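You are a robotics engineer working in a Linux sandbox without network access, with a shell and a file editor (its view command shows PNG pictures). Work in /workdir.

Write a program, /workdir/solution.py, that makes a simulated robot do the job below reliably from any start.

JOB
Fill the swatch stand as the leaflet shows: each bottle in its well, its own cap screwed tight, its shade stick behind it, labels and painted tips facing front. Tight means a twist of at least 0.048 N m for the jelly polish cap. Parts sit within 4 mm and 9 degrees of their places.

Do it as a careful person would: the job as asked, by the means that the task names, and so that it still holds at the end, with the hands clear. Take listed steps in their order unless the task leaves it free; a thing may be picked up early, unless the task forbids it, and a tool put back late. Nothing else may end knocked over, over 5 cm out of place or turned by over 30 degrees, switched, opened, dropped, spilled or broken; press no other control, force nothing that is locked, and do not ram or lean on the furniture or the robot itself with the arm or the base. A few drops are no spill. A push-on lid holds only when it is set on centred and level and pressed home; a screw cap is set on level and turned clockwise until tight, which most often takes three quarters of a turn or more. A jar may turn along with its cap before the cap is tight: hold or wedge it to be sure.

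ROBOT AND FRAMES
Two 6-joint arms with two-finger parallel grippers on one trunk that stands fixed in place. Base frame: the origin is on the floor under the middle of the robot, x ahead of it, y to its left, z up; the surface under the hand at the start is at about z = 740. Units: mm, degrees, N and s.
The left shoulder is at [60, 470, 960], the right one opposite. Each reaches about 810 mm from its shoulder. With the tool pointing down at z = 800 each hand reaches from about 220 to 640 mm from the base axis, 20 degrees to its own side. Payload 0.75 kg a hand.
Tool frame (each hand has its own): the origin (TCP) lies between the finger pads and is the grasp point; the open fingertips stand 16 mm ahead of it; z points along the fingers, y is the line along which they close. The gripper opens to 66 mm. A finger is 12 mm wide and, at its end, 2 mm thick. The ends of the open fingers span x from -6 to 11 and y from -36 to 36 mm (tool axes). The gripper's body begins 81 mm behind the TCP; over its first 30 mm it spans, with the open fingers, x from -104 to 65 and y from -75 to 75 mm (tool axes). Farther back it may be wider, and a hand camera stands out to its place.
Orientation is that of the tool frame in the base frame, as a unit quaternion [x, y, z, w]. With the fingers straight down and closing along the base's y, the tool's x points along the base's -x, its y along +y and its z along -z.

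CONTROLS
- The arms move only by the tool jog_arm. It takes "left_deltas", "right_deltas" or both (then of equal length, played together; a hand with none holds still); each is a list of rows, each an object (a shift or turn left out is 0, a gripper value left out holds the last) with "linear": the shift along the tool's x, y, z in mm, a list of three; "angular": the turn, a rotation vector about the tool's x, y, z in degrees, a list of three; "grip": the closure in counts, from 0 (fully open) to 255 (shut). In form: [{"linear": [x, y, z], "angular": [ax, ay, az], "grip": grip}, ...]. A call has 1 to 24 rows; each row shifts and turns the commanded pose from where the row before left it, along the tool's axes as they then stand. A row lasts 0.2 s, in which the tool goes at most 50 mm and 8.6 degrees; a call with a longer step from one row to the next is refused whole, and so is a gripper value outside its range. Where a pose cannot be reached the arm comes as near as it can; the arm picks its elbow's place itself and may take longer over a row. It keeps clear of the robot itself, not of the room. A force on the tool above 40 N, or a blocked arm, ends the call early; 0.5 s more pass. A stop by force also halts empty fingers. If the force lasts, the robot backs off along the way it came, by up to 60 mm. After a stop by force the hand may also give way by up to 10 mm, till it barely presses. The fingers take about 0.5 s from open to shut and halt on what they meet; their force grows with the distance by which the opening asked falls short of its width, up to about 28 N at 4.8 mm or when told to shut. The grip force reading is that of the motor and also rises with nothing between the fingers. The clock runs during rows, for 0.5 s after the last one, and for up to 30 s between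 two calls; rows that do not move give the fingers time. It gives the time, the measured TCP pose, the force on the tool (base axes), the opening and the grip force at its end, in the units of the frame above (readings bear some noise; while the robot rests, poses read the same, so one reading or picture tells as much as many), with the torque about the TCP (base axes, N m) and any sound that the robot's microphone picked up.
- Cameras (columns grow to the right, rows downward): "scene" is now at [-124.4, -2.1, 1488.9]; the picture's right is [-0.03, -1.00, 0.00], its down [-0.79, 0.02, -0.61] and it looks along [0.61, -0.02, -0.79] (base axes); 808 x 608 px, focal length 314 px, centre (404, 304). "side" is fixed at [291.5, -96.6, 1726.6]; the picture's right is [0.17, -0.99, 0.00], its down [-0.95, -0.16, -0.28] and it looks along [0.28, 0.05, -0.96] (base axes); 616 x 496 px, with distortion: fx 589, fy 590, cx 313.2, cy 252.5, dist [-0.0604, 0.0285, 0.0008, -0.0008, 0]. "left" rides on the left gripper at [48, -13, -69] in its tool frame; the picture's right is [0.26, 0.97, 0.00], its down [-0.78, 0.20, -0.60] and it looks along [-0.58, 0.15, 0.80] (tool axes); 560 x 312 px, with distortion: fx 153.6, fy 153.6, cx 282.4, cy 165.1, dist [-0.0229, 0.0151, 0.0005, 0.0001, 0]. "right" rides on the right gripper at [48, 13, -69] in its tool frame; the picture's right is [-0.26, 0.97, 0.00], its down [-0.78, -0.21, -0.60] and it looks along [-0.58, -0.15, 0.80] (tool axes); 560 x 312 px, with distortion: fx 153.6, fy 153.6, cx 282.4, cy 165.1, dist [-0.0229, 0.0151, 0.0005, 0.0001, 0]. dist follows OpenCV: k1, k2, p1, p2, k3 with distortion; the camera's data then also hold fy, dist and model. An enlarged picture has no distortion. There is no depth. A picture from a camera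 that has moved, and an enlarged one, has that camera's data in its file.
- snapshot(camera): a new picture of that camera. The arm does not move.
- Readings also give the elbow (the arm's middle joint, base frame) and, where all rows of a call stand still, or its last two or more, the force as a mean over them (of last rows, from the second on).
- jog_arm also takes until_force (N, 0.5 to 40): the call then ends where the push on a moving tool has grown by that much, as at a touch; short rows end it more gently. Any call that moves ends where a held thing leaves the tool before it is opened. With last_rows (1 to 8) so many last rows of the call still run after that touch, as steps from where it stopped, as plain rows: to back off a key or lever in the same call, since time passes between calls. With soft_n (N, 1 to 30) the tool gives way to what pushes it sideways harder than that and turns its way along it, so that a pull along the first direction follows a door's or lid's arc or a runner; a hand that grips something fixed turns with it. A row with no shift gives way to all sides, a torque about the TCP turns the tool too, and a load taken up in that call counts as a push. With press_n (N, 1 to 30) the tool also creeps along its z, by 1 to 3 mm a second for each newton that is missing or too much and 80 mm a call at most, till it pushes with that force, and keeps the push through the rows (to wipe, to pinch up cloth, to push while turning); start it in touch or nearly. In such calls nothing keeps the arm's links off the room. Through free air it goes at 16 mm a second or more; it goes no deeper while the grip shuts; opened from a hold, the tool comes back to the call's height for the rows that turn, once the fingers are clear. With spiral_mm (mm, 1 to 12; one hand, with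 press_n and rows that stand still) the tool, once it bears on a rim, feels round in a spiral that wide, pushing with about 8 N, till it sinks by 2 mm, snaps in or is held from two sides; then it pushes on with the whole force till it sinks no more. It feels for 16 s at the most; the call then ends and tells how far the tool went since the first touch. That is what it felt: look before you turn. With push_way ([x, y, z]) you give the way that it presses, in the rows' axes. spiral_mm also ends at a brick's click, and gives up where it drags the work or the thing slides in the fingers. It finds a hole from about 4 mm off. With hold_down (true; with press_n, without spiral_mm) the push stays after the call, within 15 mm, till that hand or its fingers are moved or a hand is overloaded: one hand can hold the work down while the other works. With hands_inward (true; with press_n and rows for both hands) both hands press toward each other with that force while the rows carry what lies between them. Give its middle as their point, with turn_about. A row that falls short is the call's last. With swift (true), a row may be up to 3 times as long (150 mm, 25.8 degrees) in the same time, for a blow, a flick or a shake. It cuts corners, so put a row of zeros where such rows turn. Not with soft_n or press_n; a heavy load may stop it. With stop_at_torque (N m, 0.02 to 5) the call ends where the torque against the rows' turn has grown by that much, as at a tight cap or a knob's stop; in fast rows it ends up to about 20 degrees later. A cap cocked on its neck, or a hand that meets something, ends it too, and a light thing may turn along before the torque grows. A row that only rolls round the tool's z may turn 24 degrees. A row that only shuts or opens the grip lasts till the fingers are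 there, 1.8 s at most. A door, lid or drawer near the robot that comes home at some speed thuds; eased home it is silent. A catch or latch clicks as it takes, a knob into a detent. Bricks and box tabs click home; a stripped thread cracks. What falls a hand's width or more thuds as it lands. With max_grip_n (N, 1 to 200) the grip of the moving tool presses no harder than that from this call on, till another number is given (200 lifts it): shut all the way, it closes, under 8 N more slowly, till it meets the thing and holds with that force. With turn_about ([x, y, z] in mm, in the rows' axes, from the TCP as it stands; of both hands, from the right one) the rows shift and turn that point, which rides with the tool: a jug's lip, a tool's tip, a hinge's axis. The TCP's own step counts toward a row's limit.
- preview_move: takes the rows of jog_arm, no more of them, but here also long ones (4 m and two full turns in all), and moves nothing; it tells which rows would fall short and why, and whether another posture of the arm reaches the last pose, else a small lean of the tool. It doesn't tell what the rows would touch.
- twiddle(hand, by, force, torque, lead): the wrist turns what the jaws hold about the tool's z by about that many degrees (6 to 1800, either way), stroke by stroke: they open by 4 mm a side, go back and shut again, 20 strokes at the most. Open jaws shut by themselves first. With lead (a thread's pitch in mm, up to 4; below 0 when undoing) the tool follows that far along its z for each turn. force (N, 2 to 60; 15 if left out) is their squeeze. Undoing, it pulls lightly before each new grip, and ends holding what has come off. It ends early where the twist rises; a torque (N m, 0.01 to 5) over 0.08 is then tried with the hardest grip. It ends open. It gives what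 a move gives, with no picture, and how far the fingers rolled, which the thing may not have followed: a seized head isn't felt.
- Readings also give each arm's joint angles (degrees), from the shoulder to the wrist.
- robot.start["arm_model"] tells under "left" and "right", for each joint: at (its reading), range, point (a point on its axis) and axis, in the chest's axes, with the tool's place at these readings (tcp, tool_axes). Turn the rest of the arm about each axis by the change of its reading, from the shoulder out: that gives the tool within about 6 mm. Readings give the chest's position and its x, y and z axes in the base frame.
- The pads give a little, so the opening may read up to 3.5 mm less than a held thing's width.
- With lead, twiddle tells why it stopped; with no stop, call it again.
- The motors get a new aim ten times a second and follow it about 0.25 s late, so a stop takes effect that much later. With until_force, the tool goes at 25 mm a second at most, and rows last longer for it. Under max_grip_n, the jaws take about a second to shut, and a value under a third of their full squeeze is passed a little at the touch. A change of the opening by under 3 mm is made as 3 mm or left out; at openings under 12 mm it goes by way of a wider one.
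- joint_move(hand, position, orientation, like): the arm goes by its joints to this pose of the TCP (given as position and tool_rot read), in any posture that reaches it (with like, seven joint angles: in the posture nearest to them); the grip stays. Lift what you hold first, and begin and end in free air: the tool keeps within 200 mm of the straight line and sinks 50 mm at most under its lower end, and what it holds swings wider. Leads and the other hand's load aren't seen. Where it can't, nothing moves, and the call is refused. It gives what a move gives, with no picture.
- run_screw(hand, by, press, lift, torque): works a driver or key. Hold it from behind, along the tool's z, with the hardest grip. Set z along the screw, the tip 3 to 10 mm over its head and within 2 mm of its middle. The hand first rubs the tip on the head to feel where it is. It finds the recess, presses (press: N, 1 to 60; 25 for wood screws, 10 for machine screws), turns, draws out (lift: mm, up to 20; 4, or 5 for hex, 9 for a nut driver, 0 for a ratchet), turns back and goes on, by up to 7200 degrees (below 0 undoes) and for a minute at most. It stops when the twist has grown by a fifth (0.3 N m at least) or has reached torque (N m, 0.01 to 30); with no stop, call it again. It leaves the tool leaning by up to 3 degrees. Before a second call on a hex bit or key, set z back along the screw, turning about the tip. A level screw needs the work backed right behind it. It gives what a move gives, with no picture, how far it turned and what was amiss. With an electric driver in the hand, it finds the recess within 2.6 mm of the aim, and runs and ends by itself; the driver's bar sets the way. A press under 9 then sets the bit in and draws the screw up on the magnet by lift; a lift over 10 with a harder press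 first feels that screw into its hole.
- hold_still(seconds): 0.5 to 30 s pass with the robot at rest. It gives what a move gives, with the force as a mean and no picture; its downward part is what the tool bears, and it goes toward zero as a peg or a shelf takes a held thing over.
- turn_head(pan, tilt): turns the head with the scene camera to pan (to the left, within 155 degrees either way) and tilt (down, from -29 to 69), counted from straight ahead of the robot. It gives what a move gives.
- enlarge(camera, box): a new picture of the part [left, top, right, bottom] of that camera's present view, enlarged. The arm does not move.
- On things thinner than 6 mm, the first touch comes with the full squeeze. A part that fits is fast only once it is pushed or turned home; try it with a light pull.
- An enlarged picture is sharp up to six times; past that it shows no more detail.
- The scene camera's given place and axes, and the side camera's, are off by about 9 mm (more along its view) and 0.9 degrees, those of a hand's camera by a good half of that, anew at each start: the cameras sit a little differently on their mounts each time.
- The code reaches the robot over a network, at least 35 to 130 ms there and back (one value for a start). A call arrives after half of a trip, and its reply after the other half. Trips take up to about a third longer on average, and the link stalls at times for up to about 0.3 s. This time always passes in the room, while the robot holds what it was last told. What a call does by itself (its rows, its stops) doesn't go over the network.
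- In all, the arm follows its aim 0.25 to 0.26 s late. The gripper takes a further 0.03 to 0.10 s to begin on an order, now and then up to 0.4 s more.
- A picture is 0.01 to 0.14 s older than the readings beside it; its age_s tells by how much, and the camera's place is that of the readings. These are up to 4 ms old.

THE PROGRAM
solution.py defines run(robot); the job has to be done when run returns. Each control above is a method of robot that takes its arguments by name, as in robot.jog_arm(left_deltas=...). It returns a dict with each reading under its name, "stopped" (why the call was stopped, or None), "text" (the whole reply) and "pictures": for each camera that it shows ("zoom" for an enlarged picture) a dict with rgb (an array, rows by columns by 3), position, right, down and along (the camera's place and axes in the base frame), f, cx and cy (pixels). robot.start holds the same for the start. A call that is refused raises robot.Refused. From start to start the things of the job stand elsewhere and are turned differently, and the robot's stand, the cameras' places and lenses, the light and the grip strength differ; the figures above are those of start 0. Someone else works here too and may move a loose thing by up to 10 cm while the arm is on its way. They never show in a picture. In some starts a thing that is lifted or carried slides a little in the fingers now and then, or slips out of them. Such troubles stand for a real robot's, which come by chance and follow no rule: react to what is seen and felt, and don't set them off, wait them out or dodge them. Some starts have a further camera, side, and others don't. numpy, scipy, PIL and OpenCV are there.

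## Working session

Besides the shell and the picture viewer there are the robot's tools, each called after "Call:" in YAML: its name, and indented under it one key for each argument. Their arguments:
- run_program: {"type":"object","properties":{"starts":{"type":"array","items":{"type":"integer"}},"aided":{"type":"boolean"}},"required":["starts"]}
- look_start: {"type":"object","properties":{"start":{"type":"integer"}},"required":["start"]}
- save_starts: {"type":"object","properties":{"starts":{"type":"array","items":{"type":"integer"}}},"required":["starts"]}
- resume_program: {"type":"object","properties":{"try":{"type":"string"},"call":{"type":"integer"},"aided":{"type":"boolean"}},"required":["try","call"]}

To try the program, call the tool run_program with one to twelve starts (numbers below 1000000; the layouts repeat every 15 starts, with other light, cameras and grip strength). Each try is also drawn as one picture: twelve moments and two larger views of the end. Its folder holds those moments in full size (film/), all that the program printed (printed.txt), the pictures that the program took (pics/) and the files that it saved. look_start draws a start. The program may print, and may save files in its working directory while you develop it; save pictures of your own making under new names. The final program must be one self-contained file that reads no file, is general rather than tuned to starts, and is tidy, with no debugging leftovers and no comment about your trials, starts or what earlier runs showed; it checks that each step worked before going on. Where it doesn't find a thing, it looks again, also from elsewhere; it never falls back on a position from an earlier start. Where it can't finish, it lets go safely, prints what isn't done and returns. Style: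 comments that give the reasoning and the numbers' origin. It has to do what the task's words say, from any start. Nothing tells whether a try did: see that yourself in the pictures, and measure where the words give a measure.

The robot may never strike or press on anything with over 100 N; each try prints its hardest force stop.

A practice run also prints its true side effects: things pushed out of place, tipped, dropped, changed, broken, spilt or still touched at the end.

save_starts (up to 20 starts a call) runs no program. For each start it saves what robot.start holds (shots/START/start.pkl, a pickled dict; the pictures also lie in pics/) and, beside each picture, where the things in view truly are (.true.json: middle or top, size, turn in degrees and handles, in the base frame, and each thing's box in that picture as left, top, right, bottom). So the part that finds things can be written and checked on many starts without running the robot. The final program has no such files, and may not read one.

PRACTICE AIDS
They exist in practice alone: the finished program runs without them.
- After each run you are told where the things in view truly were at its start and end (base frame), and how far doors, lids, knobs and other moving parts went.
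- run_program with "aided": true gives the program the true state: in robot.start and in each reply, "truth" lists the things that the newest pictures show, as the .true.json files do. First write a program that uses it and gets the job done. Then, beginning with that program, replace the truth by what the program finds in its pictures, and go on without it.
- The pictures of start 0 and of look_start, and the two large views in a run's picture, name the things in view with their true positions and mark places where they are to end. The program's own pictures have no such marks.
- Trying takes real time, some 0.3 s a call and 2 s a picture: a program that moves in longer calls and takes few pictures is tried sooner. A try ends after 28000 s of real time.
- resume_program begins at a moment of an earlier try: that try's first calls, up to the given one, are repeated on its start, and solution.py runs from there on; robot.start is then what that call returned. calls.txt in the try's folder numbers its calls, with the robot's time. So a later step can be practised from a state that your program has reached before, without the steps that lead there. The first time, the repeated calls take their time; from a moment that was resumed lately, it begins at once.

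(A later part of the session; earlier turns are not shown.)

```bash
cd /workdir; for k in 1009 1010 1011 1012; do echo "== $k"; grep -E "^(TAKE|PUT|PRINT|DROP|FIND|HUNT|SET|END| plan|  shut|Trace)" runs/037_start$k/out.txt | sed -e 's/ clock.*//' -e 's/ blocks.*//' -e 's/ cpu.*//' | awk '{ if ($1=="FIND") { s="FIND " $2; for(i=3;i<=NF;i++) if ($i ~ /:-|\[/ || $i !~ /:/) s=s" "$i; print s } else print }' | cut -c1-170; done
```

```text
== 1009
FIND #8 [0, 1, 2] b1:9[-11 235 -24 0 0 -2] b2:9[-61 190 -24 0 0 -2] b3:9[-11 280 -24 0 0 0] b4:9[-61 280 -24 0 0 0] b5:9[ -8 179 -24 0 0 -15] b6:9[-61 235 -24 0 0 1]
TAKE bottle 01 Snow  #42
 plan left tilt 28 res 19 elbow 91 [-11. 235. -24.  -0.   0.  -1.] 
  shut 21.50 20.10
PUT bottle 01 Snow  #55
 plan left tilt 29 res 28 elbow 57 [ -0. 115. -13.   0.   0.   0.] final
TAKE cap 01 Snow  #72
 plan right tilt 65 res 23 elbow 115 [ -61. -281.    5.   -0.    0.   75.] 
  shut 15.50 21.50
PUT cap 01 Snow  #84
 plan right tilt 65 res 18 elbow 59 [ -1. 115.  20.   0.   0.   0.] final
DROP cap 01 Snow [ -41.  -161.9   46.2   -0.7    1.2    0.8]
PRINT Trying again, since DROPPED.
FIND #96 [27, 28, 29] b2:10[-61 190 -24 0 0 -2] b3:10[-11 280 -24 0 0 0] b4:9[-61 280 -24 0 0 0] b5:10[ -8 179 -24 0 0 -15] b6:9[-61 235 -24 0 0 1] c1:8[ -37 -158 -16 100
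TAKE cap 01 Snow  #96
PRINT Trying again, since there is no way to bring cap 01 Snow to its place.
FIND #103 [30, 31, 32] b2:10[-61 190 -24 0 0 -1] b3:10[-11 280 -24 0 0 0] b4:9[-61 280 -24 0 0 0] b5:10[ -8 179 -24 0 0 -15] b6:9[-61 235 -24 0 0 1] c1:8[ -37 -158 -16 10
TAKE cap 01 Snow  #103
PRINT Trying again, since there is no way to bring cap 01 Snow to its place.
FIND #110 [33, 34, 35] b2:9[-61 190 -24 0 0 -1] b3:10[-11 280 -24 0 0 0] b4:9[-61 280 -24 0 0 0] b5:10[ -8 179 -24 0 0 -14] b6:9[-61 235 -24 0 0 1] c1:8[ -37 -158 -16 100
TAKE cap 01 Snow  #110
PRINT Trying again, since there is no way to bring cap 01 Snow to its place.
FIND #116 [36, 37, 38] b2:10[-61 190 -24 0 0 -1] b3:10[-11 280 -24 0 0 0] b4:9[-61 280 -24 0 0 0] b5:10[ -8 179 -24 0 0 -14] b6:9[-61 235 -24 -1 0 1] c1:8[ -37 -158 -16 1
TAKE cap 01 Snow  #116
PRINT Trying again, since there is no way to bring cap 01 Snow to its place.
FIND #122 [39, 40, 41] b2:10[-61 190 -24 0 0 -1] b3:10[-11 280 -24 0 0 0] b4:9[-61 280 -24 0 0 0] b5:10[ -8 179 -24 0 0 -14] b6:9[-61 235 -24 -1 0 1] c1:8[ -37 -158 -16 1
TAKE bottle 05 Dusk  #122
 plan left tilt 28 res 19 elbow 83 [ -8. 179. -24.  -0.   0. -14.] 
  shut 21.50 19.60
PUT bottle 05 Dusk  #132
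 plan left tilt 27 res 25 elbow 54 [-66.  77. -24.   0.   0.  15.] 
TAKE bottle 05 Dusk  #146
 plan right tilt 36 res 30 elbow 61 [-67.  78. -24.   0.  -0.  15.] 
  shut 21.50 19.90
PUT bottle 05 Dusk  #158
 plan right tilt 37 res 23 elbow 80 [ -0. -69. -13.   0.   0.   0.] final
TAKE cap 05 Dusk  #184
 plan right tilt 28 res 16 elbow 112 [ -60. -235.    5.   -0.    0.   60.] 
  shut 15.20 21.70
PUT cap 05 Dusk  #195
 plan right tilt 27 res 29 elbow 73 [ -0. -55.  20.   0.   0.   0.] final
DROP cap 05 Dusk [ -57.6 -235.7   45.8   -1.9    0.2   -0. ]
PRINT Trying again, since DROPPED.
FIND #207 [70, 71, 72] b2:10[-61 190 -24 0 0 -1] b3:10[-11 280 -24 0 0 0] b4:9[-61 280 -24 -1 0 0] b6:9[-61 235 -24 -1 0 1] c1:8[ -37 -158 -16 100 -6 -1 -100]
TAKE cap 05 Dusk  #207
 plan right tilt 36 res 26 elbow 111 [ -60. -235.    6.   -0.    0.   75.] 
  shut 15.20 22.30
PUT cap 05 Dusk  #217
 plan right tilt 35 res 17 elbow 84 [ -0. -69.  20.   0.   0. -15.] final
TAKE bottle 03 Ice  #243
 plan left tilt 28 res 17 elbow 97 [-11. 280. -24.  -0.   0.   0.] 
  shut 21.50 19.70
PUT bottle 03 Ice  #254
 plan left tilt 28 res 33 elbow 66 [-66. 112. -24.   0.   0.  15.] 
TAKE bottle 03 Ice  #268
 plan right tilt 52 res 24 elbow 62 [-66. 112. -24.  -0.  -0.  15.] 
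  shut 21.50 20.20
PUT bottle 03 Ice  #281
 plan right tilt 64 res 24 elbow 66 [ -1.  24. -13.   0.   0.   0.] final
TAKE cap 03 Ice  #297
 plan right tilt 36 res 22 elbow 110 [ -60. -191.    6.   -1.    0.   75.] 
  shut 15.20 21.20
PUT cap 03 Ice  #309
 plan right tilt 36 res 17 elbow 68 [ -0.  23.  20.   0.   0. -30.] final
DROP cap 03 Ice [-13.  -19.8  58.6   0.3   0.8 -23.4]
PRINT Trying again, since DROPPED.
FIND #322 [114, 115, 116] b2:10[-61 190 -24 0 0 0] b4:9[-61 280 -24 -1 0 0] b6:9[-61 235 -24 -1 0 1] c1:8[ -37 -158 -16 100 -6 -1 -100] c3:8[ 17 -6 8 93 37 0 -100]
TAKE cap 03 Ice  #322
 plan right tilt 25 res 16 elbow 41 [ 17.  -6.   8.  93.  37.  -0. -97.] 
  shut 15.50 22.00
PUT cap 03 Ice  #333
 plan right tilt 20 res 18 elbow 108 [-170. -113.  -24.    0.  100.    0.  -97.] 
TAKE cap 03 Ice  #348
 plan right tilt 25 res 38 elbow 72 [-167. -116.  -24.    0.  100.   -0. -100.] 
  shut 15.00 21.00
PUT cap 03 Ice  #357
 plan right tilt 65 res 36 elbow 70 [ -1.  24.  20.   0.   0. -15.] final
FIND #387 [143, 144, 145] b2:10[-61 190 -24 -1 0 0] b4:9[-61 280 -24 -1 0 0] b6:9[-61 235 -24 -1 0 1] c1:8[ -37 -158 -16 100 -6 -1 -100]
PRINT Not done: bottle 02 Coral, bottle 04 Blush, bottle 06 Reef, cap 01 Snow, cap 02 Coral, cap 04 Blush, cap 06 Reef, stick 01 Snow, stick 02 Coral, stick 03 Ice, stick
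END #387
== 1010
FIND #8 [0, 1, 2] b1:8[-11 235 -24 0 0 0] b2:9[-76 184 -24 0 0 87] b3:9[-11 280 -24 0 0 -1] b4:9[-61 280 -24 0 0 0] b5:8[-11 190 -24 0 0 1] b6:8[-61 235 -24 0 0 0]
TAKE stick 01 Snow  #42
 plan right tilt 52 res 7 elbow 95 [  84. -195.  -22.   -2.   -0.    1.] 
  shut 9.20 23.50
PUT stick 01 Snow  #53
 plan right tilt 42 res 23 elbow 73 [ -39.   96.  -23.  -97.  -26.    0. -100.] 
DROP stick 01 Snow [ 12.4  -3.8  17.3 -37.6 -73.7  56.2 -50.1]
PRINT Trying again, since DROPPED.
FIND #69 [15, 16, 17] b1:8[-11 235 -24 0 0 -1] b2:9[-76 184 -24 0 0 87] b3:9[-11 280 -24 0 0 -1] b4:10[-61 280 -24 0 0 0] b5:8[-11 190 -24 0 0 2] b6:9[-61 235 -24 0 0 0] 
TAKE stick 01 Snow  #69
 plan left tilt 40 res -1 elbow 35 [ -21.  -59.    1.    1.  100.   -0. -100.] 
TAKE stick 01 Snow  #73
 plan right tilt 40 res 8 elbow 77 [  41.   69.    1.  -50.  -87.   -0. -100.] 
TAKE stick 01 Snow  #80
 plan left tilt 20 res 19 elbow 46 [ -19.   20.    1.   -5.  100.   -0. -100.] 
TAKE stick 01 Snow  #87
 plan left tilt 40 res 1 elbow 36 [ -20.  -58.    1.    0.  100.   -0. -100.] 
  shut 0.00 18.30
PRINT Trying again, since the fingers shut to 0 mm on stick 01 Snow, not to 10.
FIND #107 [24, 25, 26] b1:9[-11 235 -24 0 0 -1] b2:9[-76 184 -24 0 0 87] b3:9[-11 280 -24 0 0 -1] b4:10[-61 280 -24 0 0 0] b5:9[-11 190 -24 0 0 1] b6:8[-61 235 -24 0 0 0]
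TAKE stick 01 Snow  #107
 plan right tilt 20 res 14 elbow 56 [ 34.  58.   2. -52. -86.  -0. 100.] 
PRINT Trying again, since stick 01 Snow is not where it was thought to be.
FIND #124 [28, 29, 30] b1:8[-11 235 -24 0 0 -1] b2:9[-76 184 -24 0 0 87] b3:9[-11 280 -24 0 0 -1] b4:10[-61 280 -24 0 0 0] b5:9[-11 190 -24 0 0 1] b6:8[-61 235 -24 -1 0 0
TAKE stick 01 Snow  #124
 plan right tilt 20 res 16 elbow 53 [  36.   63.    1.  -49.  -87.   -0. -100.] 
TAKE stick 01 Snow  #129
PRINT Trying again, since there is no way to bring stick 01 Snow to its place.
FIND #141 [32, 33, 34] b1:8[-11 235 -24 0 0 -1] b2:9[-76 184 -24 0 0 87] b3:9[-11 280 -24 0 0 -1] b4:10[-61 280 -24 0 0 0] b5:9[-11 190 -24 0 0 1] b6:8[-61 235 -24 -1 0 0
TAKE stick 01 Snow  #141
 plan left tilt 40 res 6 elbow 41 [-21. -59.   1.  -4. 100.  -0. 100.] 
  shut 0.00 18.30
PRINT Trying again, since the fingers shut to 0 mm on stick 01 Snow, not to 10.
FIND #162 [38, 39, 40] b1:9[-11 235 -24 1 0 -1] b2:9[-76 184 -24 0 0 87] b3:9[-11 280 -24 0 0 -1] b4:10[-61 280 -24 0 0 0] b5:9[-11 190 -24 0 0 1] b6:9[-61 235 -24 -1 0 0
TAKE stick 03 Ice  #162
 plan right tilt 38 res 1 elbow 96 [  84. -281.  -22.   -2.   -0.    4.] 
  shut 9.20 23.10
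PUT stick 03 Ice  #173
 plan right tilt 34 res 7 elbow 28 [ 40.  24. -18.   0.   0.   1.] final
DROP stick 03 Ice [ 53.3 -68.8  14.3  -1.2   0.3   1.5]
PRINT Trying again, since DROPPED.
FIND #188 [45, 46, 47] b1:8[-11 235 -24 1 0 -1] b2:9[-76 184 -24 0 0 87] b3:10[-11 280 -24 0 0 -1] b4:10[-61 280 -24 0 0 0] b5:9[-11 190 -24 0 0 1] b6:9[-61 235 -24 -1 0 
TAKE stick 03 Ice  #188
 plan right tilt 40 res 28 elbow 58 [ -29.  118.    1.    2. -100.    0. -100.] 
  shut 0.00 17.80
PRINT Trying again, since the fingers shut to 0 mm on stick 03 Ice, not to 10.
FIND #209 [51, 52, 53] b1:8[-11 235 -24 1 0 -1] b2:9[-76 184 -24 0 0 87] b3:9[-10 280 -24 0 0 -1] b4:9[-61 280 -24 -1 0 0] b5:9[-11 190 -24 0 0 1] b6:9[-61 235 -24 -1 0 0
TAKE stick 03 Ice  #209
 plan right tilt 20 res 16 elbow 40 [ -29.  117.    1.   -6. -100.   -0. -100.] 
PRINT Trying again, since stick 03 Ice is not where it was thought to be.
FIND #225 [55, 56, 57] b1:8[-11 235 -24 1 0 -1] b2:9[-76 184 -24 0 0 87] b3:9[-10 280 -24 0 0 -1] b4:10[-61 280 -24 -1 0 0] b5:9[-10 190 -24 0 0 1] b6:9[-61 235 -24 -1 0 
TAKE stick 03 Ice  #225
 plan right tilt 40 res 27 elbow 65 [ -29.  117.    1.   -6. -100.   -0. -100.] 
PRINT Trying again, since stick 03 Ice is not where it was thought to be.
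FIND #239 [59, 60, 61] b1:8[-11 235 -24 1 0 -1] b2:9[-76 184 -24 0 0 87] b3:10[-10 280 -24 0 0 -1] b4:9[-61 280 -24 -1 0 0] b5:8[-10 190 -24 -1 0 1] b6:9[-61 235 -24 -1 0
TAKE stick 03 Ice  #239
 plan right tilt 20 res 16 elbow 41 [ -29.  117.    1.   -6. -100.   -0. -100.] 
TAKE stick 03 Ice  #244
 plan left tilt 40 res 6 elbow 40 [ -32.  -72.    1.   -3.  100.   -0. -100.] 
  shut 0.00 17.40
PRINT Trying again, since the fingers shut to 0 mm on stick 03 Ice, not to 10.
FIND #269 [66, 67, 68] b1:8[-11 235 -24 1 0 -1] b2:9[-76 184 -24 0 0 87] b3:9[-10 280 -24 0 0 -1] b4:10[-61 280 -24 -1 0 0] b5:9[-10 190 -24 -1 0 1] b6:9[-61 235 -24 -1 0
TAKE stick 05 Dusk  #269
 plan left tilt 52 res 16 elbow 77 [ 84. 195. -22.  -2.   1.  -4.] 
  shut 9.20 23.00
PUT stick 05 Dusk  #282
 plan left tilt 41 res 27 elbow 68 [ -39.   -6.  -23.  -97.   26.    0. -100.] 
DROP stick 05 Dusk [ 86.3 194.   11.4  -3.7  -0.2  -3.6]
PRINT Trying again, since DROPPED.
FIND #294 [74, 75, 76] b1:8[-11 235 -24 1 0 -1] b2:9[-76 184 -24 0 0 87] b3:9[-10 280 -24 -1 0 -1] b4:10[-61 280 -24 -1 0 0] b5:8[-10 190 -24 -1 0 1] b6:9[-61 235 -24 -1 
PUT stick 05 Dusk  #294
 plan left tilt 41 res 27 elbow 67 [ -39.   -6.  -23.  -97.   26.    0. -100.] 
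PRINT Trying again, since stick 05 Dusk is not where it was thought to be.
FIND #318 [84, 85, 86] b1:8[-11 235 -24 1 0 -1] b2:9[-76 184 -24 0 0 87] b3:9[-10 280 -24 -1 0 -1] b4:10[-61 280 -24 -1 0 0] b5:9[-10 190 -24 -1 0 1] b6:9[-60 235 -24 -1 
TAKE stick 05 Dusk  #318
 plan right tilt 40 res 36 elbow 70 [ -25.   -9.  -23.  -97.   25.    0. -100.] 
  shut 9.20 23.20
PUT stick 05 Dusk  #330
 plan right tilt 24 res 37 elbow 71 [ -39.  -18.  -23.  -97.   26.    0. -100.] 
TAKE stick 05 Dusk  #344
 plan right tilt 34 res 39 elbow 73 [ -40.  -18.  -24.  -96.   26.    1. -100.] 
  shut 9.20 22.50
PUT stick 05 Dusk  #353
 plan right tilt 56 res 21 elbow 82 [ 42. -68. -18.   0.   0.   1.] final
PRINT Trying again, since stick 05 Dusk does not go in.
FIND #423 [124, 125, 126] b1:9[-12 235 -24 1 0 -1] b2:9[-76 184 -24 0 0 87] b3:9[-10 280 -24 -1 0 -1] b4:9[-61 280 -24 -1 0 0] b5:8[-10 190 -24 -1 0 1] b6:9[-60 235 -24 -
PUT stick 05 Dusk  #423
 plan right tilt 58 res 21 elbow 85 [ 42. -68. -18.   0.   0.   1.] final
PRINT Trying again, since stick 05 Dusk does not go in.
FIND #488 [149, 150, 151] b1:8[-12 235 -24 1 1 -1] b2:9[-76 184 -24 0 0 87] b3:9[-10 280 -24 -1 0 -1] b4:10[-61 280 -24 -1 0 0] b5:8[-10 190 -24 -1 0 1] b6:9[-60 235 -24 
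PUT stick 05 Dusk  #488
 plan right tilt 31 res 24 elbow 80 [ -39.   41.  -23.  -97.  -26.    0. -100.] 
TAKE stick 05 Dusk  #503
 plan right tilt 27 res 20 elbow 81 [ -39.   42.  -24.  -96.  -26.    1. -100.] 
  shut 9.20 22.70
PUT stick 05 Dusk  #515
 plan right tilt 62 res 23 elbow 86 [ 42. -68. -18.   0.   0.   1.] final
TAKE stick 06 Reef  #557
 plan right tilt 28 res 19 elbow 82 [  84. -238.  -21.   -0.   -0.    4.] 
  shut 9.20 23.50
PUT stick 06 Reef  #567
 plan right tilt 26 res 31 elbow 71 [  44. -114.  -18.    0.    0.    1.] final
DROP stick 06 Reef [  46.2 -128.    16.6    0.2    0.6    1.5]
PRINT Trying again, since DROPPED.
FIND #580 [183, 184, 185] b1:9[-12 235 -24 1 1 -1] b2:9[-76 184 -24 0 0 87] b3:9[-10 280 -24 -1 0 -1] b4:9[-61 280 -24 -1 0 0] b5:9[-10 190 -24 -1 0 1] b6:9[-60 235 -24 -
TAKE stick 06 Reef  #580
PRINT Trying again, since there is no way to bring stick 06 Reef to its place.
FIND #587 [186, 187, 188] b1:9[-12 235 -24 1 1 -1] b2:9[-76 184 -24 0 0 87] b3:9[-10 280 -24 -1 0 -1] b4:9[-61 280 -24 -1 0 0] b5:8[-10 190 -24 -1 0 1] b6:9[-60 235 -24 -
TAKE stick 06 Reef  #587
PRINT Trying again, since there is no way to bring stick 06 Reef to its place.
FIND #594 [189, 190, 191] b1:9[-12 235 -24 1 1 -1] b2:9[-76 184 -24 0 0 87] b3:9[-10 280 -24 -1 0 0] b4:9[-61 280 -24 -1 0 0] b5:8[-10 190 -24 -1 0 1] b6:9[-60 235 -24 -2
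TAKE stick 06 Reef  #594
PRINT Trying again, since there is no way to bring stick 06 Reef to its place.
FIND #600 [192, 193, 194] b1:9[-12 235 -24 2 1 -1] b2:9[-76 184 -24 0 0 87] b3:9[-10 280 -24 -1 0 0] b4:10[-61 280 -24 -1 0 0] b5:9[-10 190 -24 -1 0 1] b6:9[-60 235 -24 -
TAKE stick 06 Reef  #600
PRINT Trying again, since there is no way to bring stick 06 Reef to its place.
FIND #606 [195, 196, 197] b1:9[-12 235 -24 2 1 -1] b2:9[-76 184 -24 0 0 87] b3:9[-10 280 -24 -1 0 0] b4:10[-61 280 -24 -1 0 0] b5:9[-10 190 -24 -1 0 1] b6:9[-60 235 -24 -
FIND #610 [198, 199, 200] b1:9[-12 235 -24 2 1 -1] b2:9[-76 184 -24 0 0 87] b3:9[-10 280 -24 -1 0 0] b4:10[-61 280 -24 -1 0 0] b5:9[-10 190 -24 -1 0 1] b6:9[-60 235 -24 -
PRINT Not done: bottle 01 Snow, bottle 02 Coral, bottle 03 Ice, bottle 04 Blush, bottle 05 Dusk, bottle 06 Reef, cap 01 Snow, cap 02 Coral, cap 03 Ice, cap 04 Blush, cap 
END #610
== 1011
FIND #8 [0, 1, 2] b1:7[-11 235 -24 0 0 -3] b2:10[-61 190 -24 0 0 1] b3:9[-11 280 -24 0 0 0] b4:10[-61 280 -24 0 0 0] b5:8[-24 177 -24 0 0 -47] b6:9[-61 235 -24 0 0 0]
TAKE stick 02 Coral  #42
 plan left tilt 58 res 16 elbow 89 [ 84. 238. -22.  -2.   0.  -0.] 
  shut 9.30 21.90
PUT stick 02 Coral  #56
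 plan left tilt 56 res 20 elbow 51 [ 45.  69. -18.   0.   0.   0.] final
DROP stick 02 Coral [45.4 74.5 20.4  0.1  0.4 -0. ]
PRINT Trying again, since DROPPED.
FIND #70 [16, 17, 18] b1:9[-11 235 -24 0 0 -2] b2:10[-61 190 -24 0 0 1] b3:9[-11 280 -24 0 0 0] b4:10[-61 280 -24 0 0 0] b5:9[-24 177 -24 0 0 -47] b6:9[-61 235 -24 0 0 0]
TAKE stick 02 Coral  #70
PRINT Trying again, since there is no way to bring stick 02 Coral to its place.
FIND #78 [19, 20, 21] b1:8[-11 235 -24 0 0 -2] b2:10[-61 190 -24 0 0 1] b3:9[-11 280 -24 0 0 0] b4:9[-61 280 -24 0 0 0] b5:9[-24 177 -24 0 0 -47] b6:9[-61 235 -24 0 0 0] 
TAKE stick 02 Coral  #78
PRINT Trying again, since there is no way to bring stick 02 Coral to its place.
FIND #85 [22, 23, 24] b1:7[-11 235 -24 0 0 -2] b2:10[-61 190 -24 -1 0 1] b3:9[-11 280 -24 0 0 0] b4:10[-61 280 -24 0 0 0] b5:9[-24 177 -24 0 0 -47] b6:9[-61 235 -24 0 0 0
TAKE stick 02 Coral  #85
PRINT Trying again, since there is no way to bring stick 02 Coral to its place.
FIND #91 [25, 26, 27] b1:8[-11 235 -24 0 0 -1] b2:10[-61 190 -24 -1 0 1] b3:10[-11 280 -24 0 0 0] b4:9[-61 280 -24 0 0 0] b5:9[-24 177 -24 0 0 -47] b6:9[-61 235 -24 0 0 0
TAKE stick 02 Coral  #91
PRINT Trying again, since there is no way to bring stick 02 Coral to its place.
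FIND #97 [28, 29, 30] b1:8[-11 235 -24 0 0 -1] b2:10[-61 190 -24 -1 0 1] b3:10[-11 280 -24 0 0 0] b4:9[-61 280 -24 0 0 0] b5:9[-24 177 -24 0 0 -47] b6:9[-61 235 -24 -1 0 
TAKE stick 01 Snow  #97
 plan right tilt 53 res 9 elbow 95 [  84. -195.  -22.   -3.   -0.    0.] 
  shut 9.30 22.50
PUT stick 01 Snow  #108
 plan right tilt 40 res 28 elbow 65 [ -39.  113.  -23.  -97.  -26.    0. -100.] 
DROP stick 01 Snow [-15.1  81.2  20.5 -79.2 -59.5  13.4 -91.2]
PRINT Trying again, since DROPPED.
FIND #123 [35, 36, 37] b1:8[-11 235 -24 0 0 -1] b2:10[-61 190 -24 -1 0 1] b3:10[-11 280 -24 0 0 0] b4:9[-61 280 -24 0 0 0] b5:9[-24 177 -24 0 0 -47] b6:9[-61 235 -24 -1 0
TAKE stick 01 Snow  #123
 plan left tilt 20 res 22 elbow 49 [ -24.   22.    1.    1.  100.    0. -100.] 
  shut 0.00 16.80
PRINT Trying again, since the fingers shut to 0 mm on stick 01 Snow, not to 10.
FIND #146 [41, 42, 43] b1:8[-11 235 -24 0 0 -1] b2:10[-61 190 -24 -1 0 1] b3:10[-11 280 -24 0 0 0] b4:9[-61 280 -24 0 0 0] b5:9[-24 177 -24 0 0 -47] b6:9[-61 235 -24 -1 0
TAKE stick 01 Snow  #146
 plan left tilt 20 res 23 elbow 51 [-23.  23.   2.  -2. 100.  -0. 100.] 
  shut 0.00 22.60
PRINT Trying again, since the fingers shut to 0 mm on stick 01 Snow, not to 10.
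FIND #169 [47, 48, 49] b1:8[-11 235 -24 0 0 -1] b2:10[-61 190 -24 -1 0 1] b3:10[-11 280 -24 0 0 0] b4:9[-61 280 -24 0 0 0] b5:9[-24 177 -24 0 0 -47] b6:9[-61 235 -24 -1 0
TAKE stick 01 Snow  #169
 plan left tilt 20 res 23 elbow 51 [-23.  23.   1.  -2. 100.  -0. 100.] 
  shut 0.00 22.70
PRINT Trying again, since the fingers shut to 0 mm on stick 01 Snow, not to 10.
FIND #191 [53, 54, 55] b1:9[-11 235 -24 0 0 -1] b2:10[-61 190 -24 -1 0 1] b3:9[-11 280 -24 0 0 0] b4:10[-61 280 -24 0 0 0] b5:9[-24 177 -24 0 0 -47] b6:9[-61 235 -24 -1 0
TAKE stick 01 Snow  #191
PRINT Trying again, since there is no way to bring stick 01 Snow to its place.
FIND #198 [56, 57, 58] b1:8[-11 235 -24 0 0 -1] b2:10[-61 190 -24 -1 0 1] b3:9[-11 280 -24 0 0 0] b4:10[-61 280 -24 0 0 0] b5:9[-24 177 -24 0 0 -47] b6:9[-61 235 -24 -1 0
TAKE stick 04 Blush  #198
 plan left tilt 57 res 13 elbow 96 [ 83. 280. -22.  -1.   1.   1.] 
  shut 9.30 21.20
PUT stick 04 Blush  #210
 plan left tilt 37 res 27 elbow 66 [ -39.   -6.  -23.  -97.   26.    0. -100.] 
DROP stick 04 Blush [ 32.9 157.6  -7.3 -15.9  54.6  82.2 -20.1]
PRINT Trying again, since DROPPED.
FIND #225 [63, 64, 65] b1:8[-11 235 -24 0 0 -1] b2:10[-61 190 -24 -1 0 1] b3:9[-11 280 -24 0 0 0] b4:10[-61 280 -24 -1 0 0] b5:9[-24 177 -24 0 0 -47] b6:9[-61 235 -24 -1 
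TAKE stick 04 Blush  #225
 plan left tilt 20 res 28 elbow 57 [  37.  159.  -23.    2.  100.   -0. -100.] 
  shut 9.30 22.00
PRINT Trying again, since the left arm was stopped in row 4 (left hand): the held thing left the tool; the commanded pose is now the measured one.
FIND #248 [70, 71, 72] b1:8[-11 235 -24 0 0 -1] b2:10[-61 190 -24 -1 0 1] b3:10[-11 280 -24 0 0 0] b4:10[-61 280 -24 -1 0 0] b5:8[-24 177 -24 0 0 -47] b6:9[-61 235 -24 -1
TAKE stick 04 Blush  #248
 plan left tilt 20 res 27 elbow 57 [  38.  159.  -22.    3.  100.   -0. -100.] 
  shut 0.00 12.90
PRINT Trying again, since the fingers shut to 0 mm on stick 04 Blush, not to 10.
FIND #272 [78, 79, 80] b1:8[-11 235 -24 0 0 0] b2:10[-61 190 -24 -1 0 1] b3:10[-11 280 -24 0 0 0] b4:10[-61 280 -24 -1 0 0] b5:9[-24 177 -24 0 0 -47] b6:9[-61 235 -24 -1 
TAKE stick 04 Blush  #272
 plan left tilt 0 res 7 elbow 36 [  39.  159.  -23.    2.  100.    0. -100.] 
  shut 9.30 21.50
PUT stick 04 Blush  #288
 plan left tilt 3 res 29 elbow 59 [ -39.  128.  -23.  -97.  -26.    0. -100.] 
TAKE stick 04 Blush  #306
 plan right tilt 40 res 26 elbow 63 [ -38.  130.  -23.  -96.  -27.   -1. -100.] 
  shut 9.60 20.80
PUT stick 04 Blush  #319
 plan right tilt 50 res 29 elbow 64 [ 45. -23. -18.   0.   0.  -0.] final
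TAKE stick 06 Reef  #339
 plan right tilt 30 res 17 elbow 84 [  83. -238.  -22.   -2.   -1.    5.] 
  shut 9.30 21.80
PUT stick 06 Reef  #348
 plan right tilt 26 res 34 elbow 68 [  45. -115.  -18.    0.    0.   -0.] final
DROP stick 06 Reef [  60.6 -163.9   16.    -2.    -0.1    2. ]
PRINT Trying again, since DROPPED.
FIND #362 [109, 110, 111] b1:8[-11 235 -24 0 0 -1] b2:10[-61 190 -24 -1 0 1] b3:10[-11 280 -24 0 0 0] b4:10[-61 280 -24 -1 0 0] b5:8[-24 177 -24 0 0 -47] b6:9[-61 235 -24
TAKE stick 06 Reef  #362
PRINT Trying again, since there is no way to bring stick 06 Reef to its place.
FIND #369 [112, 113, 114] b1:8[-11 235 -24 0 0 -1] b2:10[-61 190 -24 -1 0 1] b3:10[-11 280 -24 0 0 0] b4:10[-61 280 -24 -1 0 0] b5:9[-24 177 -24 0 0 -47] b6:9[-61 235 -24
TAKE stick 06 Reef  #369
PRINT Trying again, since there is no way to bring stick 06 Reef to its place.
FIND #376 [115, 116, 117] b1:8[-11 235 -24 0 0 -1] b2:10[-61 190 -24 -1 0 1] b3:10[-11 280 -24 0 0 0] b4:10[-61 280 -24 -1 0 0] b5:9[-24 177 -24 0 0 -47] b6:9[-61 235 -24
TAKE stick 06 Reef  #376
PRINT Trying again, since there is no way to bring stick 06 Reef to its place.
FIND #382 [118, 119, 120] b1:8[-11 235 -24 0 0 -1] b2:10[-61 190 -24 -1 0 1] b3:10[-11 280 -24 -1 0 0] b4:10[-61 280 -24 -1 0 0] b5:9[-24 177 -24 0 0 -47] b6:9[-61 235 -2
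TAKE stick 06 Reef  #382
PRINT Trying again, since there is no way to bring stick 06 Reef to its place.
FIND #388 [121, 122, 123] b1:8[-11 235 -24 1 0 -1] b2:10[-61 190 -24 -1 0 1] b3:10[-11 280 -24 -1 0 0] b4:10[-61 280 -24 -1 0 0] b5:9[-24 177 -24 0 0 -47] b6:9[-61 235 -2
FIND #392 [124, 125, 126] b1:8[-11 235 -24 1 0 -1] b2:10[-61 190 -24 -1 0 1] b3:10[-11 280 -24 -1 0 0] b4:10[-61 280 -24 -1 0 0] b5:9[-24 177 -24 -1 0 -47] b6:9[-61 235 -
PRINT Not done: bottle 01 Snow, bottle 02 Coral, bottle 03 Ice, bottle 04 Blush, bottle 05 Dusk, bottle 06 Reef, cap 01 Snow, cap 02 Coral, cap 03 Ice, cap 04 Blush, cap 
END #392
== 1012
FIND #8 [0, 1, 2] b1:9[-11 235 -24 0 0 -3] b2:8[-45 196 -24 0 0 106] b3:8[-21 296 -24 0 0 125] b4:9[-61 280 -24 0 0 0] b5:8[-11 190 -24 0 0 1] b6:8[-61 235 -24 0 0 0]
TAKE bottle 02 Coral  #42
 plan left tilt 36 res 29 elbow 89 [-45. 196. -24.  -0.   0. 106.] 
  shut 15.10 19.60
PUT bottle 02 Coral  #53
 plan left tilt 36 res 18 elbow 86 [-66. 108. -24.   0.   0.  15.] 
DROP bottle 02 Coral [-42.8 194.7   7.8   1.    0.6 110.9]
PRINT Trying again, since DROPPED.
FIND #67 [15, 16, 17] b1:8[-11 235 -24 0 0 -2] b2:8[-43 194 -24 0 0 106] b3:8[-21 296 -24 0 0 125] b4:9[-61 280 -24 0 0 0] b5:8[-11 190 -24 0 0 1] b6:9[-61 235 -24 0 0 0]
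TAKE bottle 02 Coral  #67
 plan left tilt 28 res 30 elbow 85 [-43. 194. -24.  -0.   0. 106.] 
  shut 15.10 19.60
PUT bottle 02 Coral  #78
 plan left tilt 29 res 24 elbow 80 [-66. 108. -24.   0.   0.  15.] 
TAKE bottle 02 Coral  #93
 plan left tilt 44 res 39 elbow 73 [-67. 109. -24.  -0.  -0.  15.] 
TAKE bottle 02 Coral  #97
 plan left tilt 28 res 34 elbow 67 [ -67.  108.  -24.    0.   -0. -165.] 
  shut 21.60 19.70
PUT bottle 02 Coral  #106
 plan left tilt 28 res 28 elbow 59 [-66. 169. -24.   0.   0.  45.] 
TAKE bottle 02 Coral  #122
 plan left tilt 44 res 31 elbow 62 [-65. 175. -24.  -0.   0.  48.] 
  shut 21.60 19.90
PUT bottle 02 Coral  #133
 plan left tilt 44 res 28 elbow 58 [ -0.  69. -13.   0.   0.  -0.] final
TAKE bottle 04 Blush  #151
 plan left tilt 52 res 21 elbow 122 [-61. 280. -24.  -0.   0.   0.] 
  shut 21.60 20.00
PUT bottle 04 Blush  #162
 plan left tilt 53 res 22 elbow 60 [-66.  -9. -24.   0.   0. -15.] 
DROP bottle 04 Blush [-60.2 160.4   2.2   0.1   0.9  -6.4]
PRINT Trying again, since DROPPED.
FIND #177 [57, 58, 59] b1:9[-11 235 -24 0 0 -1] b3:8[-21 296 -24 0 0 125] b4:7[-60 148 -13 33 -95 0 0] b5:9[-11 190 -24 0 0 1] b6:9[-61 235 -24 0 0 0]
TAKE bottle 04 Blush  #177
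 plan left tilt 20 res 28 elbow 75 [-60. 148. -13.  33. -95.   0.   0.] 
  shut 15.10 21.90
PUT bottle 04 Blush  #189
 plan left tilt 19 res 30 elbow 76 [-170.   64.  -21.    0. -100.    0.    0.] 
TAKE bottle 04 Blush  #203
 plan right tilt 38 res 17 elbow 94 [-171.   67.  -21.   -2. -100.   -0.    0.] 
  shut 15.10 21.40
PUT bottle 04 Blush  #216
 plan right tilt 52 res 41 elbow 77 [-66. -10. -24.   0.   0.  75.] 
TAKE bottle 04 Blush  #231
 plan right tilt 36 res 19 elbow 86 [-68. -11. -24.   0.   0.  76.] 
  shut 21.60 19.50
PUT bottle 04 Blush  #242
 plan right tilt 35 res 32 elbow 67 [ -1. -22. -13.   0.   0.   0.] final
TAKE bottle 01 Snow  #259
 plan left tilt 28 res 17 elbow 93 [-11. 235. -24.   0.   0.  -1.] 
  shut 21.60 19.80
PUT bottle 01 Snow  #272
 plan left tilt 29 res 30 elbow 61 [ -1. 116. -13.   0.   0.   0.] final
DROP bottle 01 Snow [ -6.5 165.   29.    0.7  -0.2   0.5]
PRINT Trying again, since DROPPED.
FIND #285 [98, 99, 100] b1:8[ -4 163 -24 0 0 -1] b3:9[-21 296 -24 0 0 125] b5:8[-11 190 -24 0 0 1] b6:9[-61 235 -24 0 0 1]
TAKE bottle 01 Snow  #285
 plan left tilt 12 res 24 elbow 53 [ -4. 163. -24.  -0.   0.  -1.] 
  shut 15.10 21.80
PUT bottle 01 Snow  #295
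 plan left tilt 13 res 38 elbow 76 [-66. 167. -24.   0.   0.   0.] 
TAKE bottle 01 Snow  #309
 plan left tilt 36 res 20 elbow 95 [-66. 170. -24.  -0.  -0.   0.] 
  shut 21.60 19.70
PUT bottle 01 Snow  #320
 plan left tilt 38 res 30 elbow 68 [ -1. 115. -13.   0.   0.  -0.] final
TAKE bottle 06 Reef  #338
 plan left tilt 44 res 16 elbow 111 [-61. 235. -24.  -0.   0.   1.] 
  shut 21.60 19.90
PUT bottle 06 Reef  #347
 plan left tilt 44 res 33 elbow 65 [-66.  47. -24.   0.   0.   0.] 
DROP bottle 06 Reef [-65.5  83.1  -3.4   0.1   0.3   0.2]
PRINT Trying again, since DROPPED.
FIND #359 [127, 128, 129] b3:8[-21 296 -24 0 0 125] b5:9[-11 190 -24 0 0 1]
PUT bottle 06 Reef  #359
 plan left tilt 44 res 33 elbow 66 [-66.  47. -24.   0.   0.   0.] 
TAKE bottle 06 Reef  #374
 plan right tilt 36 res 31 elbow 62 [-67.  48. -24.  -0.   0.   1.] 
  shut 21.60 19.80
PUT bottle 06 Reef  #388
 plan right tilt 34 res 20 elbow 88 [  -1. -115.  -13.    0.    0.    0.] final
FIND #410 [149, 150, 151] b3:8[-21 296 -24 0 0 126] b5:9[-11 190 -24 0 0 1]
PRINT Not done: bottle 03 Ice, bottle 05 Dusk, cap 01 Snow, cap 02 Coral, cap 03 Ice, cap 04 Blush, cap 05 Dusk, cap 06 Reef, stick 01 Snow, stick 02 Coral, stick 03 Ice,
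END #410
```

```bash
cd /workdir; awk '/^TAKE stick 05 Dusk  #344/,/^RECOVER/' runs/037_start1010/out.txt | cut -c1-200 | head -40; awk '/^PUT stick 05 Dusk  #515/,/^TAKE/' runs/037_start1010/out.txt | cut -c1-200 | head -24
```

```text
TAKE stick 05 Dusk  #344 clock 874 real 1325 cpu 255 stand [-3.6  0.2  1. ]
 plan right tilt 34 res 39 elbow 73 [ -40.  -18.  -24.  -96.   26.    1. -100.]  cpu 0.0
  see 98 #346 98... 0.8 0.97 d [ 0.1  0.4 -0.  -0.   0.3 -0.5] at [ -39.7  -18.1  -24.3  -96.4   26.5    1.4 -100. ] 
   nudge (-1.0 0.5 1)
  see 99 #348 99... 0.5 0.95 d [ 0.1  0.3  0.   0.   0.  -0.2] at [ -39.6  -18.   -24.5  -96.4   26.4    1.9 -100. ] 
   nudge (-0.1 1.0 -0)
  glance 100 99... 0.3
  shut 9.20 22.50
  held 101 #353 98... 0.5 0.93 d [-0.2  0.5  0.2  0.3  0.8 -0.7] at [ -39.5  -17.2    4.6  -96.5   26.1    2.9 -100. ] 
PUT stick 05 Dusk  #353 clock 886 real 1345 cpu 256 stand [-3.8  0.   1. ]
 plan right tilt 56 res 21 elbow 82 [ 42. -68. -18.   0.   0.   1.] final cpu 0.0
  held 102 103 #358 99..7 2.6 978.4 4.3 0.86/0.93 d [-0.1  1.4 -0.2  1.6  0.1  2.8] at [ 41.3 -66.5  22.2   2.4   0.2   0.8] 
   nudge (-2.3 0.6 -1)
  held 104 105 #361 98..6 0.5 988.5 0.2 0.91/0.93 d [-0.1  0.1 -0.2  0.6 -0.3  0.4] at [ 41.7 -66.7   4.5   0.5   0.1   0.9] 
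   nudge (-1.2 0.5 0) (0.3 0.3 -0) v(1.7 1.3 2.1)
  held 106 107 #366 98..6 0.5 978.4 0.1 0.90/0.88 d [-0.  -0.  -0.1  0.4  0.2  0.5] at [ 44.5 -66.6   2.5  -0.1   0.1   1.4] 
   nudge ^(4.0 3.5 10.2) (0.5 -0.1 -0) (-0.6 -0.1 -0) (0.1 -0.0 -0) v(1.6 1.1 2.4)
  held 108 109 #373 98..6 0.4 978.4 0.0 0.90/0.94 d [-0.1 -0.  -0.1  0.2  0.2  0.1] at [ 44.2 -66.6   2.5  -0.2  -0.2   0.9] 
   nudge ^(4.2 3.5 12.7) (-0.9 -0.2 -0) (-0.4 -0.6 -0) (0.2 0.5 -0) v(0.7 1.8 2.2)
  held 110 111 #380 98..6 0.4 878.0 0.0 0.90/0.92 d [-0.1 -0.  -0.1  0.2  0.3  0.4] at [ 43.1 -65.4   2.6  -0.3   0.2   1.1] 
   nudge ^(2.7 3.7 9.7) (-0.0 0.1 0) v(2.7 1.2 2.3)
  held 112 113 #385 98..6 0.3 778.0 0.0 0.91/0.92 d [-0.  -0.1 -0.1  0.1  0.2  0.3] at [ 44.9 -65.7   2.6  -0.1  -0.2   1. ] 
   nudge ^(4.7 3.7 10.6) (0.8 0.4 0) (-0.4 -0.5 0) v(1.1 0.9 2.1)
  held 114 115 #391 98..6 0.6 778.0 0.1 0.90/0.93 d [-0.  -0.1 -0.1  0.2  0.1  0.5] at [ 43.4 -65.9   2.6  -0.1   0.1   1. ] 
   nudge ^(3.2 3.0 11.3) (-0.3 -0.1 0) v(1.3 2.7 2.7)
  held 116 117 #396 98..6 0.1 678.0 0.0 0.93/0.94 d [-0.1 -0.  -0.1  0.   0.3 -0.1] at [ 43.3 -63.8   2.7   0.    0.1   1.2] 
   nudge ^(2.8 5.3 10.1) (0.3 0.3 -0) v(2.1 0.1 2.5)
  held 118 119 #401 98..7 0.4 678.4 0.0 0.92/0.91 d [ 0.  -0.1 -0.   0.3  0.4  0.1] at [ 44.4 -66.1   2.6  -0.2   0.    1.5] 
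   nudge ^(4.1 2.6 10.7) (-0.1 0.2 -0) v(-0.4 0.9 2.5)
  held 120 121 #406 98..7 0.2 978.5 0.9 0.93/0.90 d [ 0.1  0.  -0.1  0.5  0.   0.2] at [ 42.1 -65.7   2.7  -0.2  -0.1   1. ] 
   nudge ^(1.4 3.4 10.8) (0.5 -0.1 -0) (-0.9 -0.6 -0) (-0.1 0.2 -0) v(3.2 1.7 2.3)
  held 122 123 #413 99..6 0.4 978.4 0.1 0.90/0.91 d [-0.1 -0.1  0.   0.2 -0.3  0.3] at [ 45.8 -65.8   2.7   0.    0.1   1. ] 
   nudge ^(4.3 3.3 10.1)
  ENTERED 56
PRINT Trying again, since stick 05 Dusk does not go in.
RECOVER  #414 clock 987 real 1637 cpu 265 stand [-3.4  1.   1. ]
PUT stick 05 Dusk  #515 clock 1168 real 2064 cpu 304 stand [-3.5  0.1  1. ]
 plan right tilt 62 res 23 elbow 86 [ 42. -68. -18.   0.   0.   1.] final cpu 0.0
  held 164 165 #520 99..7 1.5 978.5 0.3 0.88/0.94 d [ 0.2  2.1  0.3 -0.   0.5  2.4] at [ 39.9 -67.6  19.6   2.9  -0.2   1.2] 
   nudge (-1.5 1.1 -1)
  held 166 167 #523 98..7 0.1 987.4 0.0 0.92/0.93 d [-0.   0.  -0.1  0.4 -0.   0. ] at [ 42.7 -65.5   3.7   0.5  -0.3   1.2] 
   nudge (-1.2 -0.1 0) (-0.6 -0.2 -0) (-0.3 -0.3 -0) v(1.3 1.0 2.0)
  held 168 169 #529 99..7 0.3 987.0 0.1 0.92/0.95 d [ 0.   0.1 -0.1  0.1  0.   0.4] at [ 44.  -66.8   2.4  -0.    0.3   0.9] 
   nudge ^(2.1 2.3 10.1) (0.3 0.5 -0) v(1.3 1.6 2.4)
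  held 170 171 #534 99..7 0.3 987.0 0.0 0.92/0.93 d [ 0.  -0.  -0.   0.4  0.2  0.1] at [ 44.5 -65.7   2.5   0.1   0.    1.2] 
   nudge ^(3.7 3.8 11.6) (-0.7 -0.0 -0) (0.1 0.1 -0) v(0.6 1.4 2.0)
  held 172 173 #540 99..8 0.2 987.0 0.0 0.93/0.92 d [-0.  -0.  -0.   0.  -0.1  0.3] at [ 43.3 -66.3   2.4  -0.2  -0.1   1. ] 
   nudge ^(1.7 3.2 10.3) (-0.3 -0.8 0) (0.2 0.7 -0) v(2.5 2.3 2.4)
  held 174 175 #546 99..7 0.2 977.0 0.0 0.92/0.91 d [ 0.  -0.  -0.1  0.3  0.1  0.1] at [ 45.6 -65.2   2.5  -0.4   0.1   1.1] 
   nudge ^(4.7 4.0 11.1) (-0.3 -0.1 0) v(-0.1 -0.9 -3.1) v(-0.1 -0.8 -5.3)
  held 176 177 #552 98..7 0.4 976.5 0.0 0.95/0.89 d [-0.1 -0.  -0.  -0.1  0.3  0.4] at [ 42.5 -68.1  -4.9   0.3   0.4   0.8] 
  ENTERED 32
  lower [ 0.1 -0.1  0.1  0.7  1.1  1.8] at [ 43.4 -66.5 -17.2]
  see 178 #556 98..8 0.2 0.93 d [-0.4 -1.3  0.4 -0.1  0.6  0.5] at [ 42.6 -67.1 -17.5  -1.3   0.4   1.5] 
TAKE stick 06 Reef  #557 clock 1241 real 2239 cpu 311 stand [-3.3  0.5  1.1]
```

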